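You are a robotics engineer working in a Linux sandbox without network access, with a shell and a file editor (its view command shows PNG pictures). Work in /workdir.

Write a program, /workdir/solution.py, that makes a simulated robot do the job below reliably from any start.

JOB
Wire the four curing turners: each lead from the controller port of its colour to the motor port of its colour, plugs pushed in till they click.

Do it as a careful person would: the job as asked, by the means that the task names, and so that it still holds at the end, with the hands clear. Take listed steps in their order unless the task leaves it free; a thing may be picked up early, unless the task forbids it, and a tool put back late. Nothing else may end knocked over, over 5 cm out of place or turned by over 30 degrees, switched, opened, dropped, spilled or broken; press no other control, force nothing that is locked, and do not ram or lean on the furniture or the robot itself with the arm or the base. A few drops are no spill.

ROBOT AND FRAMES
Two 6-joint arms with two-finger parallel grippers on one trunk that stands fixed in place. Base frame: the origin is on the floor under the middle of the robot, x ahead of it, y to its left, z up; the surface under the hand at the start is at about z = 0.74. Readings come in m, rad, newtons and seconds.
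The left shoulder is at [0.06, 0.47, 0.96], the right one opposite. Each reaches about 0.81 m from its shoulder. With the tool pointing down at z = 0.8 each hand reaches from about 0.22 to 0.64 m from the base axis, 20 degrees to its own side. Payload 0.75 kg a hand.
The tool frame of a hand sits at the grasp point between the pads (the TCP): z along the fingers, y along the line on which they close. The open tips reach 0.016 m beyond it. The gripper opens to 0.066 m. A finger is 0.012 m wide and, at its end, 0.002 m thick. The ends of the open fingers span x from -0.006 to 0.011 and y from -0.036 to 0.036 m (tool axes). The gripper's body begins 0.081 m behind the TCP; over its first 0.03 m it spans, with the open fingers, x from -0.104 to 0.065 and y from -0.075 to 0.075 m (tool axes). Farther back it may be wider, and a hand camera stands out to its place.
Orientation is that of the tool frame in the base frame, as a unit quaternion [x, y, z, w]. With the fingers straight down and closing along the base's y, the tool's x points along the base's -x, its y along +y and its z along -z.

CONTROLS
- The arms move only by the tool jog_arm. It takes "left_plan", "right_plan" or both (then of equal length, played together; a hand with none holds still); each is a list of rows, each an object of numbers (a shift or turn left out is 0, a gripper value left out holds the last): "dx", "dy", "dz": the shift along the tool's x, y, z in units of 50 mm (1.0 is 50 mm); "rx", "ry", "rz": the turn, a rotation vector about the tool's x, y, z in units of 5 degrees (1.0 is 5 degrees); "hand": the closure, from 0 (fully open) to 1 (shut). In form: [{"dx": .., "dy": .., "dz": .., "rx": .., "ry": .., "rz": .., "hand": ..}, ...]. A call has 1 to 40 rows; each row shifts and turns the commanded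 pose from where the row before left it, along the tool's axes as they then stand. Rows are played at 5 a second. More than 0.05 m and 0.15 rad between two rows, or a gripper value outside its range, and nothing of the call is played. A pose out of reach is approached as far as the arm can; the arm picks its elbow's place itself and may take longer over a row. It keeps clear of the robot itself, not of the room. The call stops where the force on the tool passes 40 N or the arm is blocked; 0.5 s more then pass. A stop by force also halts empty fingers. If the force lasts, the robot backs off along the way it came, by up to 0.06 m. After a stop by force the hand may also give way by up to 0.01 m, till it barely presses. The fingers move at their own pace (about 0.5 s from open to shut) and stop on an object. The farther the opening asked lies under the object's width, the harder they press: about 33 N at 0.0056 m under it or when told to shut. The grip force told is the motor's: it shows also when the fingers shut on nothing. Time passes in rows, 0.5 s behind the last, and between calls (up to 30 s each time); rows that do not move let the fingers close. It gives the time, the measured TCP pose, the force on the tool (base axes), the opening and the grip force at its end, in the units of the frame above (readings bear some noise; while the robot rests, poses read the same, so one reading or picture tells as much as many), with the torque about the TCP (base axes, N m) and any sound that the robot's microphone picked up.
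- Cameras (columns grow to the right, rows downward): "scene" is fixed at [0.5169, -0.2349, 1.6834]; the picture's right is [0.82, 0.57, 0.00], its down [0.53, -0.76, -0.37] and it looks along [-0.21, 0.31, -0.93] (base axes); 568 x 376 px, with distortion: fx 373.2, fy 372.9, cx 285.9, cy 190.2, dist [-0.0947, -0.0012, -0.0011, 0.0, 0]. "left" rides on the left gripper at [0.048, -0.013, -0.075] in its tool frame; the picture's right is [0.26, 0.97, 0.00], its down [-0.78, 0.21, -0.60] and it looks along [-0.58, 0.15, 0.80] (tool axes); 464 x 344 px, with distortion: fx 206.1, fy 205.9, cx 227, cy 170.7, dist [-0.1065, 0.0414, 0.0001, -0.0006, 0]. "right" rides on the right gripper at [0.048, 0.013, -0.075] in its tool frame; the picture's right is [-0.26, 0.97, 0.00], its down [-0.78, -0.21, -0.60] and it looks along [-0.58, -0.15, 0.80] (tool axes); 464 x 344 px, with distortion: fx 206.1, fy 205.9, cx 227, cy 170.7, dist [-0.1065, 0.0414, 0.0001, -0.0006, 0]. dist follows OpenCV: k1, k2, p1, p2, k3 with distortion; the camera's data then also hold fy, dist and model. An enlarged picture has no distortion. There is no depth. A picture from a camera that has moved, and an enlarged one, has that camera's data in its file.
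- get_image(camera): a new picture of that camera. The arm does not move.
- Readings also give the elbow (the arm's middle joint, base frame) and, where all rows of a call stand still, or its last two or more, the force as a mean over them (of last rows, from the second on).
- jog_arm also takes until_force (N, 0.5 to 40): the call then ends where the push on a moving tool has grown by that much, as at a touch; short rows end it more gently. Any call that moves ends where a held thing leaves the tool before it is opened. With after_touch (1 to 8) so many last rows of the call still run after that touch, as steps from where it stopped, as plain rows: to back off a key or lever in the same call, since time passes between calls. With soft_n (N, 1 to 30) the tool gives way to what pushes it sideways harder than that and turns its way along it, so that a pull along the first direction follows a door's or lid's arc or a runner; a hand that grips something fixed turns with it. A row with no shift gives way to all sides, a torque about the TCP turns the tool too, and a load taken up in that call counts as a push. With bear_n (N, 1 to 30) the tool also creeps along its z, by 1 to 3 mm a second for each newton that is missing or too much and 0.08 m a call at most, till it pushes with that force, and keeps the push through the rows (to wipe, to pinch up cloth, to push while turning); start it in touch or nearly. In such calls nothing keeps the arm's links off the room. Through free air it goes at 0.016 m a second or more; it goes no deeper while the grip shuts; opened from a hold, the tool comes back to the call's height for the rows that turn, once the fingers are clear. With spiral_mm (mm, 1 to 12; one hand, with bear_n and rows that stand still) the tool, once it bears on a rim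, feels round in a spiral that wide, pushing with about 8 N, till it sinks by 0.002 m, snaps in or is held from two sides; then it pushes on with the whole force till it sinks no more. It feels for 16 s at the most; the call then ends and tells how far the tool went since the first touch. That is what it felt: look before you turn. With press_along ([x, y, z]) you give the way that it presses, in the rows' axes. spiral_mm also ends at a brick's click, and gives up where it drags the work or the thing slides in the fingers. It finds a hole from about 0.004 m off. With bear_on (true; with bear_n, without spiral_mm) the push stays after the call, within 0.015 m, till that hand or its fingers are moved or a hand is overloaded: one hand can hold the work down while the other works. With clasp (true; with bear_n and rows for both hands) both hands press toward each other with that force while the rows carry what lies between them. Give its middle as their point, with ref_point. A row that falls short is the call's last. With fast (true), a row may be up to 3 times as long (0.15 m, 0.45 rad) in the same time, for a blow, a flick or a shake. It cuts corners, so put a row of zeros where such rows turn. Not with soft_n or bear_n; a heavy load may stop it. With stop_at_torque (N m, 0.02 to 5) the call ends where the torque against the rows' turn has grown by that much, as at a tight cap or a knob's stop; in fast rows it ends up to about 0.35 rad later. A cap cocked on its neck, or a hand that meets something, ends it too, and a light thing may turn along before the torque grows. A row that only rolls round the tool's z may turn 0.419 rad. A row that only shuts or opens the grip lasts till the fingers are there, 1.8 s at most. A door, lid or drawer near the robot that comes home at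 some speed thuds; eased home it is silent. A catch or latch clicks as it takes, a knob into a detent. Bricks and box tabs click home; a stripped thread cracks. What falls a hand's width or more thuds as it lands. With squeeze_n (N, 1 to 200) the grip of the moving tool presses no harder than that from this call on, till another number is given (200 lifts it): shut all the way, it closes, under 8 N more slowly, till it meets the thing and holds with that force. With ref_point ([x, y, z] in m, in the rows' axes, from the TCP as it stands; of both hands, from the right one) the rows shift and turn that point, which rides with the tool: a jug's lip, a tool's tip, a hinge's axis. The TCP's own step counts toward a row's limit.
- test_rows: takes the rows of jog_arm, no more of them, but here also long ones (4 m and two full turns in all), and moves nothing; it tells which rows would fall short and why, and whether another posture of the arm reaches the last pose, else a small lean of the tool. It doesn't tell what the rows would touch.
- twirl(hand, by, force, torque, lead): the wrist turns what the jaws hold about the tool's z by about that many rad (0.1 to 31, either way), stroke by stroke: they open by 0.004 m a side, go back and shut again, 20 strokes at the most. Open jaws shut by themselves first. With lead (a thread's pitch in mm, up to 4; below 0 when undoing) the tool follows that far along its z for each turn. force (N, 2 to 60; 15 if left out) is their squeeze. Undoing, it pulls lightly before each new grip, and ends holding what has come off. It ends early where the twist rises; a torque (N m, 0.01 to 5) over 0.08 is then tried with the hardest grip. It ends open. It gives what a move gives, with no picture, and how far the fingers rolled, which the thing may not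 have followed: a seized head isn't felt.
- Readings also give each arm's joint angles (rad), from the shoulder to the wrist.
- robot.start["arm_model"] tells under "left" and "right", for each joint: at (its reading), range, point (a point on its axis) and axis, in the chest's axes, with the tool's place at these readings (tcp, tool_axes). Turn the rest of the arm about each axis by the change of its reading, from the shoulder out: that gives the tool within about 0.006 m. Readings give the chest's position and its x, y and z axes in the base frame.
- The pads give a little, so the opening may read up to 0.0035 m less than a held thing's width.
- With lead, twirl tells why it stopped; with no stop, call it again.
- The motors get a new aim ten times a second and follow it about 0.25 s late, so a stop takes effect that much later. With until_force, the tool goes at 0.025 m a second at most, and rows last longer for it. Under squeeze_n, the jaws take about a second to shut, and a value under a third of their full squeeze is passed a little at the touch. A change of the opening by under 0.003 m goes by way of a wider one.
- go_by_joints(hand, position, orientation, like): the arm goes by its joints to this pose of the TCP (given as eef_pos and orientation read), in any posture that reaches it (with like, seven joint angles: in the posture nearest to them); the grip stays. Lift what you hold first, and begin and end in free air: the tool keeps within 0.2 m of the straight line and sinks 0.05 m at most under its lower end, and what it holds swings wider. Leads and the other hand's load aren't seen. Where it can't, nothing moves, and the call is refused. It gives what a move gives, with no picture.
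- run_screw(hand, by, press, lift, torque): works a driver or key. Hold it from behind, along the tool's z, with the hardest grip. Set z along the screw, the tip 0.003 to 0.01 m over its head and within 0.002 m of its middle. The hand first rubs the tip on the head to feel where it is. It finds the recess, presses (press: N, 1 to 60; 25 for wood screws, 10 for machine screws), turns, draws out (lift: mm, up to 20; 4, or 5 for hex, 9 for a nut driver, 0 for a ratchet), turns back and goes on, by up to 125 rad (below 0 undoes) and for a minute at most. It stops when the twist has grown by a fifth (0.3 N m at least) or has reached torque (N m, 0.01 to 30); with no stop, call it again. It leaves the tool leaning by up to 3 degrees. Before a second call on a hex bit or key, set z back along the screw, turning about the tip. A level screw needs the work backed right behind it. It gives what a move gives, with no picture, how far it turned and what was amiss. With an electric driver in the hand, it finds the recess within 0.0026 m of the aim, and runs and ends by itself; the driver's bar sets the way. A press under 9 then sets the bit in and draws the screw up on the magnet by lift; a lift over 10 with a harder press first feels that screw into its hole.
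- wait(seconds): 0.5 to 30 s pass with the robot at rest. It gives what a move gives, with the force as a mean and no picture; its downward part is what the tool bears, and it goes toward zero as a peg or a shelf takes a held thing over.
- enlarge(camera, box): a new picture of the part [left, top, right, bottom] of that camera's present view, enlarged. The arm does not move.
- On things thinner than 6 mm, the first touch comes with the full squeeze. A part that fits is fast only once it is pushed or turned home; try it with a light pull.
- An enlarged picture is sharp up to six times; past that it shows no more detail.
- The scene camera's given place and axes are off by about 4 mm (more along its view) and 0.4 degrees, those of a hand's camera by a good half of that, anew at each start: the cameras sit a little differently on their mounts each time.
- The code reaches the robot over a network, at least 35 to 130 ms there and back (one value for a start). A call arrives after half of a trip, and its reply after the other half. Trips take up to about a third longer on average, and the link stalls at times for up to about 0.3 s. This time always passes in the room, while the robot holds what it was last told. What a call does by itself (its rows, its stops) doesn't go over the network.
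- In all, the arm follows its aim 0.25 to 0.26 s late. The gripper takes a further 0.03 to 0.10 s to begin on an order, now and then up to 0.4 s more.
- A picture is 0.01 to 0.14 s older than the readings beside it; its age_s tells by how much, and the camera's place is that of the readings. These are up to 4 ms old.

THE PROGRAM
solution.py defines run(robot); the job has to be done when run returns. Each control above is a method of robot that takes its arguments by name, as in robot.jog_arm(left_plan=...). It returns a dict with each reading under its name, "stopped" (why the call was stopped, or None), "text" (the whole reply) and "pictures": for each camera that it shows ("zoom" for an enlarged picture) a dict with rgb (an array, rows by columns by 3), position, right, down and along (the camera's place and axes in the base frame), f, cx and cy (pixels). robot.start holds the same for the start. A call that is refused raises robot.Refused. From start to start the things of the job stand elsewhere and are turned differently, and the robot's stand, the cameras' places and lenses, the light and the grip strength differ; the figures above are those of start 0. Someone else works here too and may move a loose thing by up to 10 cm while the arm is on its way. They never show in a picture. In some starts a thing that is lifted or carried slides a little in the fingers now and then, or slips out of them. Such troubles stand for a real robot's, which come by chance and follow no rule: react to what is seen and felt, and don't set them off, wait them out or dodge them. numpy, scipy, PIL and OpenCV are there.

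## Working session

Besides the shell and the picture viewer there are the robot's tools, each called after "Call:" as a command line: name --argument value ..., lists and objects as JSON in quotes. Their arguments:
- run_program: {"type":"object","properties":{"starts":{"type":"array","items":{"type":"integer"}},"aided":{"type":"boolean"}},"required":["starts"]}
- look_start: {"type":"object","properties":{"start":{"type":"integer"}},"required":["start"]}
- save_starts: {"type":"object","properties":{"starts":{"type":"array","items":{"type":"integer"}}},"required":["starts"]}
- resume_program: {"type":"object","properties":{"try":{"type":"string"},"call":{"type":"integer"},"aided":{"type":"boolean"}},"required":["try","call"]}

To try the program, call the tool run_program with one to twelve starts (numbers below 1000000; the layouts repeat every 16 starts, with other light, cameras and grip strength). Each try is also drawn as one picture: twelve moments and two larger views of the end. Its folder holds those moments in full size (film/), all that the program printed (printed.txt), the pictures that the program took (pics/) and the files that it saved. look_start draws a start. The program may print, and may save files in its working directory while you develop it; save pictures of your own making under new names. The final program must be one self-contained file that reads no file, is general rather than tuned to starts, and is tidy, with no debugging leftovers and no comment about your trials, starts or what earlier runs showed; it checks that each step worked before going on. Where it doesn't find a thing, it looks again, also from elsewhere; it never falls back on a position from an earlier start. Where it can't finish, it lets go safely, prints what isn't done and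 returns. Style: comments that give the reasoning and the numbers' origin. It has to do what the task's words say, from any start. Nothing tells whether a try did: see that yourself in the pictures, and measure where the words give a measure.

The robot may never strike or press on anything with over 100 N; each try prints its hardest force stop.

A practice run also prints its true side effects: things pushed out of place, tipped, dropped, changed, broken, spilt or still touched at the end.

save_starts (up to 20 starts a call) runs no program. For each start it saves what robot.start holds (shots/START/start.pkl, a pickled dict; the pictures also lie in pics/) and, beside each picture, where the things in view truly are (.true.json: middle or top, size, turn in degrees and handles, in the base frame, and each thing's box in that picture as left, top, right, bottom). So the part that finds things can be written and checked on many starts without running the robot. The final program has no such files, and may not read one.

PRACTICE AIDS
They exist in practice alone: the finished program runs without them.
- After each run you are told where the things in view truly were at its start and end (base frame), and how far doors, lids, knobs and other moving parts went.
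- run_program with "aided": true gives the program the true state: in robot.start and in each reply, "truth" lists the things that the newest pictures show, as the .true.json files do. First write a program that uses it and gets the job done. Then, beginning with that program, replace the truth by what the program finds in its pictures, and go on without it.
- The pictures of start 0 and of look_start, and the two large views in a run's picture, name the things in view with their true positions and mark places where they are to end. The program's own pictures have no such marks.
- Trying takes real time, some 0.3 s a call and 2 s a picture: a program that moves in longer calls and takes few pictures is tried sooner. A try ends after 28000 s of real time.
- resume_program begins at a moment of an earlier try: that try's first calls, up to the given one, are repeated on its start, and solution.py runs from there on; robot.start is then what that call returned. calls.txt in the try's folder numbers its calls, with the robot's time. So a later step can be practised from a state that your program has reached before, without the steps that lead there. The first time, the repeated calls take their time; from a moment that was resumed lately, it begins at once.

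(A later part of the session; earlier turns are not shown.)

Call:
run_program --starts '[0,4,15,1,6,13]' --aided true

```text
start 0: the program ran to its end; ended at 64 s after 53 calls; force stops 0; side effects: none; picture: runs/021_start0/film.png
truly, at the start (base frame, m): green lead middle [0.37, 0.199, 0.744]; green plug middle [0.47, 0.241, 0.747], turned -85.0 degrees; green plug middle [0.476, 0.175, 0.747], turned -86.0 degrees; blue lead middle [0.341, 0.121, 0.744]; blue plug middle [0.45, 0.125, 0.748], turned -106.0 degrees; blue plug middle [0.432, 0.061, 0.747], turned -106.0 degrees; yellow lead middle [0.306, -0.048, 0.743]; yellow plug middle [0.413, -0.031, 0.747], turned -99.0 degrees; yellow plug middle [0.403, -0.097, 0.747], turned -99.0 degrees; red lead middle [0.296, -0.219, 0.743]; red plug middle [0.384, -0.155, 0.747], turned -72.0 degrees; red plug middle [0.405, -0.218, 0.747], turned -72.0 degrees
truly, at the end (base frame, m): green lead middle [0.293, 0.217, 0.743]; green plug middle [0.429, 0.213, 0.747], turned -101.0 degrees; green plug middle [0.337, 0.121, 0.747], turned -127.0 degrees; blue lead middle [0.254, 0.033, 0.745]; blue plug middle [0.341, 0.153, 0.75], turned -44.0 degrees; blue plug middle [0.349, -0.076, 0.749], turned -126.0 degrees; yellow lead middle [0.306, -0.049, 0.743]; yellow plug middle [0.413, -0.031, 0.747], turned -99.0 degrees; yellow plug middle [0.404, -0.098, 0.747], turned -96.0 degrees; red lead middle [0.296, -0.219, 0.743]; red plug middle [0.384, -0.155, 0.747], turned -72.0 degrees; red plug middle [0.405, -0.218, 0.747], turned -72.0 degrees
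a plug [428.  68. 855.] dir [ 0.96 -0.28  0.05] true [428.  67. 854.] t89 [450. 125. 748.] t89 G [470 241 747] [476 175 747]
b plug [ 427.  119. 1162.] dir [ 0.74 -0.62  0.24] true [ 430.  119. 1162.] t100 [397. 155. 796.] t18 G
c plug [ 354.  119. 1164.] dir [ 0.76 -0.64  0.09] true [ 357.  119. 1164.] t91 [316. 199. 808.] t5 G
c2 plug [ 354.  119. 1164.] dir [ 0.76 -0.64  0.09] true [ 357.  119. 1164.] t91 [348. 189. 813.] t7 G
d plug [ 352.  120. 1080.] dir [ 0.76 -0.64  0.01] true [ 354.  119. 1080.] t89 [316. 165. 763.] t20 G
d2 plug [349. -69. 870.] dir [ 0.77 -0.64 -0.  ] true [350. -71. 871.] t88 [322. 162. 750.] t82 G
e plug [346. -69. 805.] dir [ 0.77 -0.63 -0.02] true [341. 153. 750.] t82 [349. -76. 749.] t83 G [429 213 747] [337 121 747]

start 4: the program ran to its end; ended at 62 s after 52 calls; force stops 0; side effects: none; picture: runs/021_start4/film.png
truly, at the start (base frame, m): green lead middle [0.324, 0.243, 0.744]; green plug middle [0.41, 0.312, 0.747], turned -70.0 degrees; green plug middle [0.431, 0.249, 0.747], turned -69.0 degrees; blue lead middle [0.346, 0.147, 0.744]; blue plug middle [0.454, 0.162, 0.747], turned -99.0 degrees; blue plug middle [0.443, 0.098, 0.747], turned -100.0 degrees; yellow lead middle [0.319, 0.005, 0.743]; yellow plug middle [0.422, 0.04, 0.747], turned -89.0 degrees; yellow plug middle [0.424, -0.026, 0.747], turned -89.0 degrees; red lead middle [0.262, -0.112, 0.743]; red plug middle [0.37, -0.097, 0.747], turned -100.0 degrees; red plug middle [0.358, -0.162, 0.747], turned -100.0 degrees
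truly, at the end (base frame, m): green lead middle [0.263, 0.275, 0.776]; green plug middle [0.385, 0.294, 0.75], turned 4.0 degrees; green plug middle [0.318, 0.202, 0.752], turned -45.0 degrees; blue lead middle [0.262, 0.089, 0.745]; blue plug middle [0.358, 0.21, 0.747], turned -42.0 degrees; blue plug middle [0.343, -0.031, 0.753], turned -132.0 degrees; yellow lead middle [0.314, 0.01, 0.743]; yellow plug middle [0.422, 0.04, 0.747], turned -89.0 degrees; yellow plug middle [0.411, -0.013, 0.748], turned -77.0 degrees; red lead middle [0.262, -0.112, 0.743]; red plug middle [0.37, -0.097, 0.747], turned -100.0 degrees; red plug middle [0.358, -0.162, 0.747], turned -100.0 degrees
a plug [435. 104. 860.] dir [ 0.99 -0.15  0.  ] true [439. 104. 860.] t90 [454. 163. 748.] t87 G [410 312 747] [431 249 747]
b plug [ 421.  159. 1163.] dir [ 0.76 -0.64  0.1 ] true [ 423.  158. 1163.] t96 [398. 206. 799.] t18 G
c plug [ 353.  175. 1167.] dir [ 0.77 -0.64  0.02] true [ 355.  174. 1166.] t91 [302. 248. 810.] t4 G
c2 plug [ 353.  175. 1167.] dir [ 0.77 -0.64  0.02] true [ 355.  175. 1166.] t91 [330. 233. 812.] t5 G
d plug [ 349.  176. 1080.] dir [ 0.77 -0.64 -0.01] true [ 351.  175. 1079.] t89 [321. 221. 762.] t26 G
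d2 plug [346. -23. 874.] dir [ 0.77 -0.64  0.  ] true [349. -24. 873.] t90 [345. 222. 752.] t79 G
e plug [342. -22. 808.] dir [ 0.76 -0.65 -0.01] true [343. -31. 753.] t77 [358. 210. 747.] t90 G [385 294 750] [318 202 752]

start 15: the program ran to its end; ended at 73 s after 57 calls; force stops 0; side effects: none; picture: runs/021_start15/film.png
truly, at the start (base frame, m): green lead middle [0.295, 0.231, 0.745]; green plug middle [0.404, 0.255, 0.747], turned -94.0 degrees; green plug middle [0.393, 0.191, 0.747], turned -96.0 degrees; blue lead middle [0.293, 0.12, 0.744]; blue plug middle [0.402, 0.111, 0.747], turned -114.0 degrees; blue plug middle [0.377, 0.049, 0.747], turned -112.0 degrees; yellow lead middle [0.365, -0.006, 0.75]; yellow plug middle [0.465, 0.037, 0.747], turned -84.0 degrees; yellow plug middle [0.473, -0.028, 0.747], turned -84.0 degrees; red lead middle [0.356, -0.053, 0.743]; red plug middle [0.464, -0.072, 0.747], turned -118.0 degrees; red plug middle [0.433, -0.13, 0.747], turned -118.0 degrees
truly, at the end (base frame, m): green lead middle [0.281, 0.126, 0.744]; green plug middle [0.36, 0.213, 0.747], turned -52.0 degrees; green plug middle [0.347, 0.175, 0.747], turned -28.0 degrees; blue lead middle [0.262, 0.009, 0.744]; blue plug middle [0.356, 0.127, 0.748], turned -37.0 degrees; blue plug middle [0.354, -0.082, 0.749], turned -114.0 degrees; yellow lead middle [0.364, -0.002, 0.748]; yellow plug middle [0.465, 0.028, 0.747], turned -90.0 degrees; yellow plug middle [0.473, -0.028, 0.747], turned -84.0 degrees; red lead middle [0.356, -0.053, 0.743]; red plug middle [0.464, -0.072, 0.747], turned -118.0 degrees; red plug middle [0.433, -0.13, 0.747], turned -118.0 degrees
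a plug [372.  61. 858.] dir [ 0.94 -0.35 -0.02] true [375.  57. 858.] t89 [402. 111. 748.] t87 G [404 255 747] [393 191 747]
b plug [ 373.  120. 1156.] dir [ 0.76 -0.64  0.07] true [ 375.  116. 1156.] t95 [341. 171. 794.] t11 G
c plug [ 354.  129. 1157.] dir [ 0.77 -0.64  0.  ] true [ 356.  126. 1156.] t91 [339. 170. 796.] t20 G
c2 plug [ 354.  129. 1157.] dir [ 0.77 -0.64  0.  ] true [ 356.  126. 1157.] t91 [338. 170. 797.] t20 G
d plug [ 352.  129. 1086.] dir [ 0.77 -0.63  0.01] true [ 354.  125. 1085.] t91 [312. 164. 762.] t31 G
d2 plug [349. -72. 872.] dir [ 0.77 -0.64  0.01] true [351. -77. 872.] t91 [342. 141. 749.] t84 G
e plug [348. -68. 806.] dir [ 0.77 -0.63 -0.01] true [354. -82. 749.] t85 [356. 127. 748.] t89 G [360 213 747] [347 175 747]

start 1: the program ran to its end; ended at 63 s after 53 calls; force stops 0; side effects: curing blue lead is still touched; picture: runs/021_start1/film.png
truly, at the start (base frame, m): green lead middle [0.311, 0.212, 0.743]; green plug middle [0.376, 0.299, 0.747], turned -55.0 degrees; green plug middle [0.415, 0.245, 0.747], turned -56.0 degrees; blue lead middle [0.304, 0.166, 0.745]; blue plug middle [0.412, 0.177, 0.748], turned -100.0 degrees; blue plug middle [0.399, 0.114, 0.747], turned -101.0 degrees; yellow lead middle [0.319, -0.041, 0.743]; yellow plug middle [0.417, 0.006, 0.747], turned -82.0 degrees; yellow plug middle [0.426, -0.059, 0.747], turned -82.0 degrees; red lead middle [0.311, -0.193, 0.743]; red plug middle [0.415, -0.162, 0.747], turned -91.0 degrees; red plug middle [0.414, -0.228, 0.747], turned -91.0 degrees
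truly, at the end (base frame, m): green lead middle [0.31, 0.213, 0.743]; green plug middle [0.376, 0.299, 0.747], turned -55.0 degrees; green plug middle [0.414, 0.245, 0.747], turned -60.0 degrees; blue lead middle [0.213, 0.002, 0.774]; blue plug middle [0.267, 0.137, 0.751], turned -30.0 degrees; blue plug middle [0.318, -0.082, 0.748], turned -114.0 degrees; yellow lead middle [0.319, -0.041, 0.743]; yellow plug middle [0.417, 0.006, 0.747], turned -82.0 degrees; yellow plug middle [0.426, -0.059, 0.747], turned -82.0 degrees; red lead middle [0.311, -0.193, 0.743]; red plug middle [0.415, -0.162, 0.747], turned -91.0 degrees; red plug middle [0.414, -0.228, 0.747], turned -91.0 degrees
a plug [389. 118. 862.] dir [ 0.98 -0.18  0.  ] true [394. 122. 861.] t90 [413. 180. 749.] t90 G [376 299 747] [415 245 747]
b plug [ 378.  173. 1169.] dir [ 0.76 -0.65  0.02] true [ 383.  176. 1169.] t91 [291. 236. 819.] t6 G
c plug [ 305.  117. 1158.] dir [ 0.76 -0.65 -0.  ] true [ 310.  120. 1157.] t90 [276. 155. 802.] t7 G
c2 plug [ 305.  117. 1158.] dir [ 0.76 -0.65 -0.  ] true [ 310.  120. 1157.] t90 [274. 155. 802.] t7 G
d plug [ 301.  119. 1081.] dir [ 0.77 -0.64 -0.  ] true [ 306.  121. 1080.] t90 [248. 160. 763.] t23 G
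d2 plug [293. -73. 876.] dir [ 0.76 -0.65  0.  ] true [299. -71. 875.] t90 [255. 129. 757.] t55 G
e plug [292. -74. 805.] dir [ 0.76 -0.66 -0.01] true [267. 137. 751.] t90 [318. -82. 748.] t88 G [376 299 747] [414 245 747]

start 6: the program ran to its end; ended at 66 s after 54 calls; force stops 0; side effects: curing blue lead is still touched; picture: runs/021_start6/film.png
truly, at the start (base frame, m): green lead middle [0.278, 0.116, 0.745]; green plug middle [0.374, 0.166, 0.747], turned -78.0 degrees; green plug middle [0.387, 0.103, 0.748], turned -84.0 degrees; blue lead middle [0.284, 0.041, 0.743]; blue plug middle [0.393, 0.041, 0.747], turned -107.0 degrees; blue plug middle [0.373, -0.022, 0.747], turned -107.0 degrees; yellow lead middle [0.292, -0.149, 0.743]; yellow plug middle [0.4, -0.134, 0.747], turned -100.0 degrees; yellow plug middle [0.389, -0.199, 0.747], turned -100.0 degrees; red lead middle [0.292, -0.346, 0.743]; red plug middle [0.398, -0.319, 0.747], turned -93.0 degrees; red plug middle [0.394, -0.385, 0.747], turned -93.0 degrees
truly, at the end (base frame, m): green lead middle [0.278, 0.118, 0.743]; green plug middle [0.374, 0.166, 0.747], turned -78.0 degrees; green plug middle [0.387, 0.102, 0.747], turned -85.0 degrees; blue lead middle [0.2, -0.056, 0.81]; blue plug middle [0.257, 0.052, 0.756], turned -60.0 degrees; blue plug middle [0.288, -0.161, 0.753], turned -131.0 degrees; yellow lead middle [0.292, -0.149, 0.743]; yellow plug middle [0.4, -0.134, 0.747], turned -100.0 degrees; yellow plug middle [0.389, -0.199, 0.747], turned -100.0 degrees; red lead middle [0.292, -0.346, 0.743]; red plug middle [0.398, -0.319, 0.747], turned -93.0 degrees; red plug middle [0.394, -0.385, 0.747], turned -93.0 degrees
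a plug [364. -11. 858.] dir [ 0.95 -0.31 -0.02] true [370. -15. 858.] t91 [393.  41. 747.] t90 G [374 166 747] [387 102 747]
b plug [ 362.   44. 1164.] dir [ 0.74 -0.63  0.23] true [ 368.   40. 1163.] t106 [336. 101. 800.] t3 G
c plug [ 301.   27. 1165.] dir [ 0.73 -0.65  0.22] true [ 308.   23. 1165.] t105 [239.  81. 803.] t5 G
c2 plug [ 301.   27. 1165.] dir [ 0.73 -0.65  0.22] true [ 308.   24. 1165.] t105 [265.  54. 800.] t7 G
d plug [ 298.   32. 1092.] dir [ 0.77 -0.64  0.02] true [ 304.   29. 1092.] t93 [260.  77. 764.] t17 G
d2 plug [ 295. -150.  893.] dir [ 0.77 -0.64  0.02] true [ 299. -152.  893.] t93 [259.  56. 759.] t48 G
e plug [ 293. -154.  831.] dir [ 0.76 -0.64 -0.  ] true [257.  52. 756.] t63 [ 288. -161.  753.] t71 G [374 166 747] [387 102 747]

start 13: the program ran to its end; ended at 63 s after 52 calls; force stops 0; side effects: none; picture: runs/021_start13/film.png
truly, at the start (base frame, m): green lead middle [0.352, 0.267, 0.743]; green plug middle [0.428, 0.345, 0.747], turned -62.0 degrees; green plug middle [0.459, 0.287, 0.747], turned -62.0 degrees; blue lead middle [0.318, 0.201, 0.745]; blue plug middle [0.423, 0.228, 0.747], turned -94.0 degrees; blue plug middle [0.42, 0.161, 0.747], turned -94.0 degrees; yellow lead middle [0.359, 0.115, 0.743]; yellow plug middle [0.467, 0.107, 0.747], turned -112.0 degrees; yellow plug middle [0.443, 0.046, 0.747], turned -111.0 degrees; red lead middle [0.365, -0.045, 0.743]; red plug middle [0.467, -0.006, 0.747], turned -87.0 degrees; red plug middle [0.47, -0.072, 0.747], turned -87.0 degrees
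truly, at the end (base frame, m): green lead middle [0.351, 0.268, 0.743]; green plug middle [0.428, 0.345, 0.747], turned -62.0 degrees; green plug middle [0.458, 0.287, 0.747], turned -65.0 degrees; blue lead middle [0.248, 0.078, 0.742]; blue plug middle [0.324, 0.208, 0.751], turned -36.0 degrees; blue plug middle [0.349, -0.026, 0.748], turned -125.0 degrees; yellow lead middle [0.359, 0.114, 0.743]; yellow plug middle [0.467, 0.107, 0.747], turned -112.0 degrees; yellow plug middle [0.443, 0.046, 0.747], turned -111.0 degrees; red lead middle [0.365, -0.045, 0.743]; red plug middle [0.467, -0.006, 0.747], turned -87.0 degrees; red plug middle [0.47, -0.072, 0.747], turned -87.0 degrees
a plug [428. 158. 858.] dir [ 1.   -0.08 -0.04] true [418. 163. 859.] t89 [424. 229. 749.] t90 G [428 345 747] [459 287 747]
b plug [ 399.  219. 1161.] dir [ 0.76 -0.65  0.  ] true [ 389.  224. 1161.] t91 [278. 287. 814.] t9 G
c plug [ 360.  173. 1164.] dir [ 0.76 -0.66  0.01] true [ 350.  177. 1163.] t92 [222. 213. 818.] t12 G
c2 plug [ 360.  173. 1164.] dir [ 0.76 -0.66  0.01] true [ 350.  177. 1163.] t92 [267. 218. 809.] t7 G
d plug [ 364.  166. 1079.] dir [ 0.76 -0.65 -0.  ] true [ 354.  171. 1078.] t91 [309. 232. 763.] t24 G
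d2 plug [360. -26. 871.] dir [ 0.76 -0.65 -0.01] true [354. -19. 871.] t91 [307. 219. 753.] t79 G
e plug [353. -28. 806.] dir [ 0.76 -0.65 -0.03] true [324. 208. 751.] t91 [349. -26. 748.] t87 G [428 345 747] [458 287 747]
```

```bash
cd /workdir; ls; wc -l p*.py x_*.py; cat build.sh
```

```text
__pycache__
bias.py
build.sh
cm.py
geo.py
mont.py
mv.py
notes.txt
off.py
old
oor.py
p1_base.py
p2_vision.py
p3_motion.py
p4_table.py
p5_hands.py
p6_job.py
pics
ps.py
pv.py
runs
shots
solution.py
start0
tc.py
tr.py
ts.py
v
x_cal.py
x_common.py
x_dev.py
x_fly.py
x_fric.py
x_ins.py
x_ins2.py
x_log.py
x_push.py
x_survey.py
xlib.py
    86 p1_base.py
   402 p2_vision.py
   298 p3_motion.py
   204 p4_table.py
   435 p5_hands.py
   239 p6_job.py
    17 ps.py
     5 pv.py
    17 x_cal.py
    48 x_common.py
   105 x_dev.py
    29 x_fly.py
    17 x_fric.py
    77 x_ins.py
    40 x_ins2.py
    15 x_log.py
    45 x_push.py
    18 x_survey.py
  2097 total
#!/bin/bash
# build.sh [extra files...] : parts + extras -> solution.py
cd /workdir; cat p[1-9]_*.py "$@" > solution.py; python3 -m py_compile solution.py
```

```bash
cd /workdir; cat p1_base.py; cat p3_motion.py
```

```text
from collections import namedtuple
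from itertools import pairwise, product

import cv2
import numpy as np
from scipy.optimize import least_squares, nnls
from scipy.spatial.transform import Rotation

MM = 0.001
DEG = np.pi / 180
COLOURS = ('red', 'yellow', 'green', 'blue')
SIDE = {'left': 1, 'right': -1}
TABLE_Z = 0.74

# A port's frame: origin in the middle of the hole, x into the face, z up.
PORT_Z = 0.78
HOLE_RADIUS = 3.25 * MM
LABEL_SIZE = np.array([31.85, 11.9]) * MM
LABEL_RISE = 24 * MM

# A plug's frame: origin in the middle of its body, x toward the barrel.
BODY = np.array([29.4, 14.45, 14.45]) * MM
BODY_ROUNDING = 2.6 * MM
BOOT_LENGTH, BOOT_RADII = 10.1 * MM, (4.45 * MM, 2.9 * MM)
BARREL_LENGTH = 10 * MM
TIP = BODY[0] / 2 + BARREL_LENGTH
LYING_Z = TABLE_Z + BODY[2] / 2


# ---------------------------------------------------------------- geometry

def unit(vector):
    return vector / np.linalg.norm(vector)


def frame(position=(0, 0, 0), rotation=None):
    """A pose as a 4 x 4 matrix."""
    pose = np.eye(4)
    pose[:3, 3] = position
    if rotation is not None:
        pose[:3, :3] = rotation
    return pose


def nudge(step):
    """The pose of a shift and a rotation vector, six numbers in all."""
    return frame(step[:3], cv2.Rodrigues(np.array(step[3:], float))[0])


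def turn_of(pose):
    return Rotation.from_matrix(pose[:3, :3]).as_rotvec()


def between(a, b):
    """Pose b as seen from pose a, as a shift and a rotation vector."""
    relative = np.linalg.inv(a) @ b
    return np.r_[relative[:3, 3], turn_of(relative)]


def distance(a, b):
    return np.linalg.norm(a[:3, 3] - b[:3, 3])


def level(position, heading):
    """An upright frame whose x points along this heading."""
    return nudge(np.r_[position, 0, 0, heading])


def heading_of(pose):
    return np.arctan2(pose[1, 0], pose[0, 0])


def wrap(angle):
    return (angle + np.pi) % (2 * np.pi) - np.pi


def carry(pose, points):
    return np.asarray(points) @ pose[:3, :3].T + pose[:3, 3]


def tool_pose(position, heading, lean, roll=0.0):
    """The hand from above, its fingers leaning toward the heading and its camera behind them."""
    turn = Rotation.from_euler('ZXY', [heading, roll, -lean]).as_matrix()
    return frame(position, turn @ np.diag([-1.0, 1.0, -1.0]))


# ---------------------------------------------------------------- arms

SHOULDER = np.array([0.06, 0.47, 0.96])
WRIST_BEHIND_TCP = 0.2
LIMB = 0.303
# The arm is straight at 0.605 m from shoulder to wrist, and steers the worse the nearer it comes to that.
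EASY_STRETCH, FULL_STRETCH = 0.55, 0.585
OPEN_WIDTH = 0.066
# N m per rad, alike for all joints: the torque read against how far each joint trails its order.
JOINT_STIFFNESS = 80


def plan_rows(start, goals, stride):
    """Rows that lead in straight lines from one pose through the others."""
    rows = []
    for goal in goals:
        way = between(start, goal)
        count = int(max(1, np.ceil(np.linalg.norm(way[:3]) / stride), np.ceil(np.linalg.norm(way[3:]) / 0.13)))
        for i in range(count):
            shift = Rotation.from_rotvec(way[3:] * i / count).inv().apply(way[:3] / count)
            values = np.r_[shift / 0.05, way[3:] / count / (5 * DEG)]
            rows.append(dict(zip(('dx', 'dy', 'dz', 'rx', 'ry', 'rz'), map(float, values))))
        start = goal
    return rows


def joint_twists(side, tool):
    """How the tool shifts and turns with each of the six joints, the elbow being up."""
    shoulder, tcp, fingers = SHOULDER * [1, side, 1], tool[:3, 3], tool[:3, 2]
    wrist = tcp - WRIST_BEHIND_TCP * fingers
    line = wrist - shoulder
    pitch = unit(np.cross([0, 0, 1], line))
    elbow = shoulder + line / 2 + np.sqrt(max(LIMB ** 2 - line @ line / 4, 0)) * unit(np.cross(line, pitch))
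    forearm = unit(wrist - elbow)
    axes = np.array([[0, 0, 1], pitch, pitch, forearm, unit(np.cross(fingers, forearm)), fingers])
    return np.vstack([np.cross(axes, tcp - np.array([shoulder, shoulder, elbow, wrist, wrist, wrist])).T, axes.T])


def twisted(pose, twist):
    """The pose shifted and turned about its own origin, in the base's axes."""
    return frame(pose[:3, 3] + twist[:3], nudge(twist)[:3, :3] @ pose[:3, :3])


class Arm:
    """One arm with its camera. Poses are as believed: the readings with the joints' zero errors taken out."""

    def __init__(self, robot, name):
        self.robot, self.name, self.side = robot, name, SIDE[name]
        self.zeros = np.zeros(6)
        self.pad_offset = 0.0
        self.clicks = self.pops = 0
        self.note(robot.start)
        picture = robot.start['pictures'][name]
        self.mount = self.given_mount = np.linalg.inv(self.read) @ camera_pose(picture)
        self.gain = white_gain(picture['rgb'])
        self.lens = picture

    def note(self, reply):
        self.read = frame(reply[self.name + '_eef_pos'],
                          Rotation.from_quat(reply[self.name + '_orientation']).as_matrix())
        self.force = np.array(reply[self.name + '_force'])
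        self.width = reply[self.name + '_grip_width']
        return self.listen(reply)

    def listen(self, reply):
        """A plug snaps as it goes home and pops as it is pulled out."""
        heard = ' '.join(line for line in reply['text'].splitlines() if line.startswith('heard'))
        self.clicks += heard.count('snap')
        self.pops += heard.count('pop')
        return reply

    @property
    def pose(self):
        return twisted(self.read, joint_twists(self.side, self.read) @ self.zeros)

    def reading(self, pose):
        """What the arm reads when its tool is at this pose."""
        read = pose
        for _ in range(3):
            read = twisted(pose, -joint_twists(self.side, read) @ self.zeros)
        return read

    def wrist(self, tool):
        """Where the wrist would lie from the shoulder for this pose of the tool."""
        return tool[:3, 3] - WRIST_BEHIND_TCP * tool[:3, 2] - SHOULDER * [1, self.side, 1]

    def stretch(self, tool):
        return np.linalg.norm(self.wrist(tool))

    def within_reach(self, tool, pivot):
        """The pose, swung about a point toward the shoulder as far as it takes to reach it with ease."""
        axis = unit(np.cross(pivot - tool[:3, 3] + WRIST_BEHIND_TCP * tool[:3, 2], pivot - SHOULDER * [1, self.side, 1]))
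        swing = frame(pivot) @ nudge([0, 0, 0, *axis * 2 * DEG]) @ frame(-pivot)
        while self.stretch(tool) > EASY_STRETCH and self.stretch(swing @ tool) < self.stretch(tool):
            tool = swing @ tool
        return tool

    def twist(self, tool):
        """The hand's heading from the line to the shoulder; the wrist rolls 175 degrees either way."""
        wrist = self.wrist(tool)
        return wrap(np.arctan2(-tool[1, 0], -tool[0, 0]) - np.arctan2(wrist[1], wrist[0]))

    def rows(self, goals, stride):
        way = [self.pose]
        for goal in goals:
            turn = self.twist(way[-1]) - self.twist(goal)
            if abs(turn) > 120 * DEG:
                # The shortest turn might lead through the end of the wrist's range.
                way.append(level((way[-1] + goal)[:3, 3] / 2, turn / 2) @ frame(rotation=goal[:3, :3]))
            way.append(goal)
        return plan_rows(self.read, [self.reading(goal) for goal in way[1:]], stride)

    def jog(self, rows, **options):
        for first in range(0, len(rows), 40):
            reply = self.note(self.robot.jog_arm(**{self.name + '_plan': rows[first:first + 40]}, **options))
            if reply['stopped']:
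                break
        return reply

    def move(self, *goals, width=None, stride=0.03, rest=1, **options):
        """Go through these poses; a last row at rest lets the arm catch up before a picture."""
        rows = self.rows(goals, stride) + [{'dx': 0.0} for _ in range(rest)]
        if width is not None:
            rows[0]['hand'] = 1 - width / OPEN_WIDTH
        return self.jog(rows, **options)

    def creep(self, goal, way, point=(0, 0, 0), rest=0):
        """A short step along a way that puts a point of the tool on its line to the goal.

        A joint that has to turn round sticks for up to 1.5 degrees, so the step is made only of turns
        that go on in the joints' own directions; the tool's angle and its progress give way instead.
        """
        pose = self.pose
        here = carry(pose, point)
        twists = joint_twists(self.side, self.read)
        twists *= np.sign(np.linalg.solve(twists, [*way, 0, 0, 0]))
        weigh = np.eye(3) - 0.7 * np.outer(way, way)
        shifts = twists[:3] + np.cross(twists[3:].T, here - pose[:3, 3]).T
        miss = np.r_[weigh @ (carry(goal, point) - here), 0.03 * turn_of(goal @ np.linalg.inv(pose))]
        turns, _ = nnls(np.vstack([weigh @ shifts, 0.03 * twists[3:]]), miss)
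        self.move(twisted(pose, twists @ turns), rest=rest)

    def press(self, way):
        """Press along a way, harder and harder till something clicks, and ease off; tells whether it clicked.

        The stretched arm is ten times softer across its reach than along it, so a straight order would press
        askew and jam a barrel. Each joint is ordered ahead by what it gives under a force along the way.
        """
        start, clicks = self.read, self.clicks
        twists = joint_twists(self.side, start)
        # Each row adds 2 N, and 0.7 mm for the plug's own travel. A plug clicks at about 14 N.
        step = twists @ twists[:3].T @ way * 2 / JOINT_STIFFNESS + np.r_[0.7 * MM * way, 0, 0, 0]
        step = np.linalg.inv(start) @ twisted(start, step)
        aims = [start @ np.linalg.matrix_power(step, count) for count in range(15)]
        for first, last in pairwise((0, 6, 8, 10, 12, 14)):
            stopped = self.jog(plan_rows(aims[first], aims[first + 1:last + 1], 0.04) + [{'dx': 0.0}])['stopped']
            if stopped or self.clicks > clicks:
                break
        # A stop takes the push back by itself.
        if not stopped:
            went = frame(0.6 * way * (way @ (self.read - start)[:3, 3]))
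            self.jog(plan_rows(aims[last], [went @ aim for aim in aims[last - 2::-2]], 0.04))
        return self.clicks > clicks

    def grip(self, width):
        return self.jog([{'hand': 1 - width / OPEN_WIDTH}])

    def shifted(self, shift):
        return frame(shift) @ self.pose

    def look(self, box):
        """An enlarged view of a box in the picture of the hand's camera."""
        reply = self.listen(self.robot.enlarge(camera=self.name, box=[int(v) for v in box]))
        view = View(reply['pictures']['zoom'], self.gain)
        self.read = view.pose @ np.linalg.inv(self.given_mount)
        view.pose = self.pose @ self.mount
        return view

    def look_at(self, points, margin):
        """An enlarged view of these points with a margin in metres."""
        local = carry(np.linalg.inv(self.pose @ self.mount), np.atleast_2d(points))
        return self.look(box_around(self.lens, local, margin))


def box_around(lens, local, margin):
    """The box in a camera's picture around points given in its frame."""
    depth = np.maximum(local[:, 2:], 0.03)
    flat = local[:, :2] / depth
    square = np.minimum(np.sum(flat ** 2, axis=1, keepdims=True), 2)
    flat = flat * (1 + lens['dist'][0] * square + lens['dist'][1] * square ** 2)
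    pixels = [lens['cx'], lens['cy']] + lens['f'] * flat
    size = np.array(lens['rgb'].shape[1::-1])
    low = np.clip((pixels - lens['f'] * margin / depth).min(0), 0, size - 40)
    high = np.clip((pixels + lens['f'] * margin / depth).max(0), low + 40, size)
    return np.r_[low, high]


def move_both(arms, goals):
    plans = {name: arms[name].rows([goal], 0.04) for name, goal in goals.items()}
    length = min(40, max(map(len, plans.values())) + 2)
    robot = next(iter(arms.values())).robot
    plans = {name + '_plan': (rows + [{'dx': 0.0}] * length)[:length] for name, rows in plans.items()}
    reply = robot.jog_arm(**{key: [dict(rows[0], hand=0.0)] + rows[1:] for key, rows in plans.items()})
    for arm in arms.values():
        arm.note(reply)


# ---------------------------------------------------------------- survey

Sighting = namedtuple('Sighting', 'arm read name rays')


def calibrate(arms, sightings):
    """Solve for the ports' poses, the joints' zero errors and the cameras' seats together.

    A sighting holds the rays, in the camera's axes, to a label's corners and its hole. The ports stand
    upright at one height and nearly in one row, which shows how each camera truly leans.
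    """
    names = sorted({s.name for s in sightings})
    hands = list(arms.values())
    twists = [joint_twists(s.arm.side, s.read) for s in sightings]

    def unpack(x):
        row, own, errors = np.split(x, [2, 2 + 3 * len(names)])
        own = own.reshape(-1, 3)
        line = level([row[0], 0, PORT_Z], row[1])
        return {name: line @ level([p[0], p[1], 0], p[2]) for name, p in zip(names, own)}, own, errors.reshape(2, 12)

    def misses(x):
        """By how many millimetres each ray passes its mark."""
        poses, _, errors = unpack(x)
        mounts = [arm.given_mount @ nudge(error[6:]) for arm, error in zip(hands, errors)]
        for s, twist in zip(sightings, twists):
            hand = hands.index(s.arm)
            camera = twisted(s.read, twist @ errors[hand, :6]) @ mounts[hand]
            local = (carry(poses[s.name], PORT_MARKS) - camera[:3, 3]) @ camera[:3, :3]
            yield (local[:, :2] - s.rays * local[:, 2:]).ravel() / MM

    def misfit(x, trust):
        _, own, errors = unpack(x)
        # The readings are said to be some millimetres off at the fingertips, so the joints' errors partly cancel there.
        tips = [(twist @ errors[hands.index(s.arm), :6])[:3] / (8 * MM) for s, twist in zip(sightings, twists)]
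        return np.concatenate([t * miss for t, miss in zip(trust, misses(x))] + [
            own[:, 0] / (1 * MM), own[:, 2] / (0.5 * DEG), np.ravel(tips) * np.sqrt(2 / len(tips)),
            (errors / np.repeat([1.2 * DEG, 3.5 * DEG, 2.5 * MM, 0.25 * DEG], 3)).ravel()])

    def rough(s):
        camera = s.read @ s.arm.given_mount
        ray = camera[:3, :3] @ [*s.rays[4], 1]
        return camera[:3, 3] + ray * (PORT_Z - camera[2, 3]) / ray[2]

    places = [np.median([rough(s) for s in sightings if s.name == name], axis=0) for name in names]
    x = np.r_[np.median(places, axis=0)[0], 0, np.ravel([[0, place[1], 0] for place in places]), np.zeros(24)]
    trust = np.full(len(sightings), 0.2)
    # Tighten step by step, and let sightings that disagree with the rest count less and less.
    for slack in (6, 2, 1, 0.6, 0.6):
        x = least_squares(misfit, x, args=(trust,), x_scale='jac', max_nfev=5).x
        off = np.array([np.sqrt(np.mean(miss ** 2)) for miss in misses(x)])
        trust = 1 / slack / (1 + (off / slack) ** 2)
    poses, _, errors = unpack(x)
    for arm, error in zip(hands, errors):
        arm.zeros, arm.mount = error[:6], arm.given_mount @ nudge(error[6:])
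    return {s.name: poses[s.name] for s, miss in zip(sightings, off) if miss < 1.5}


def facing_down(arm, position, lean, roll=0.0):
    """A pose for looking; the camera sits rolled by 15 degrees, and turning against that levels its picture."""
    return tool_pose(position, 0, lean, roll) @ nudge([0, 0, 0, 0, 0, 15 * DEG * arm.side])


def parking(arm):
    return facing_down(arm, [0.29, 0.2 * arm.side, 1.10], 15 * DEG)


def survey_ports(arms):
    """Find the eight ports and calibrate the arms on them."""
    sightings, ports = [], {}
    # Each round looks from other places: (x, how far to the arm's own side, z, lean).
    rounds = [[(0.37, 0.02, 0.92, 45), (0.39, 0.22, 0.94, 35)],
              [(0.40, 0.10, 0.88, 45), (0.40, 0.30, 0.88, 45)],
              [(0.33, -0.04, 0.93, 50), (0.35, 0.15, 0.95, 38)]]
    for stops in rounds:
        for arm in arms.values():
            for x, y, z, lean in stops:
                arm.move(facing_down(arm, [x, y * arm.side, z], lean * DEG), stride=0.04, rest=2)
                for left in (20, 147, 274):
                    view = arm.look([left, 5, left + 170, 132])
                    for name, pose in find_ports(view).items():
                        rays = (view.project(carry(pose, PORT_MARKS)) - view.centre) / view.f
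                        sightings.append(Sighting(arm, arm.read, name, rays))
            arm.move(parking(arm), stride=0.04, rest=0)
        if all(len({s.name for s in sightings if s.arm is arm}) >= 3 for arm in arms.values()):
            ports = calibrate(arms, sightings)
            if len(ports) == 2 * len(COLOURS):
                break
    return ports
```

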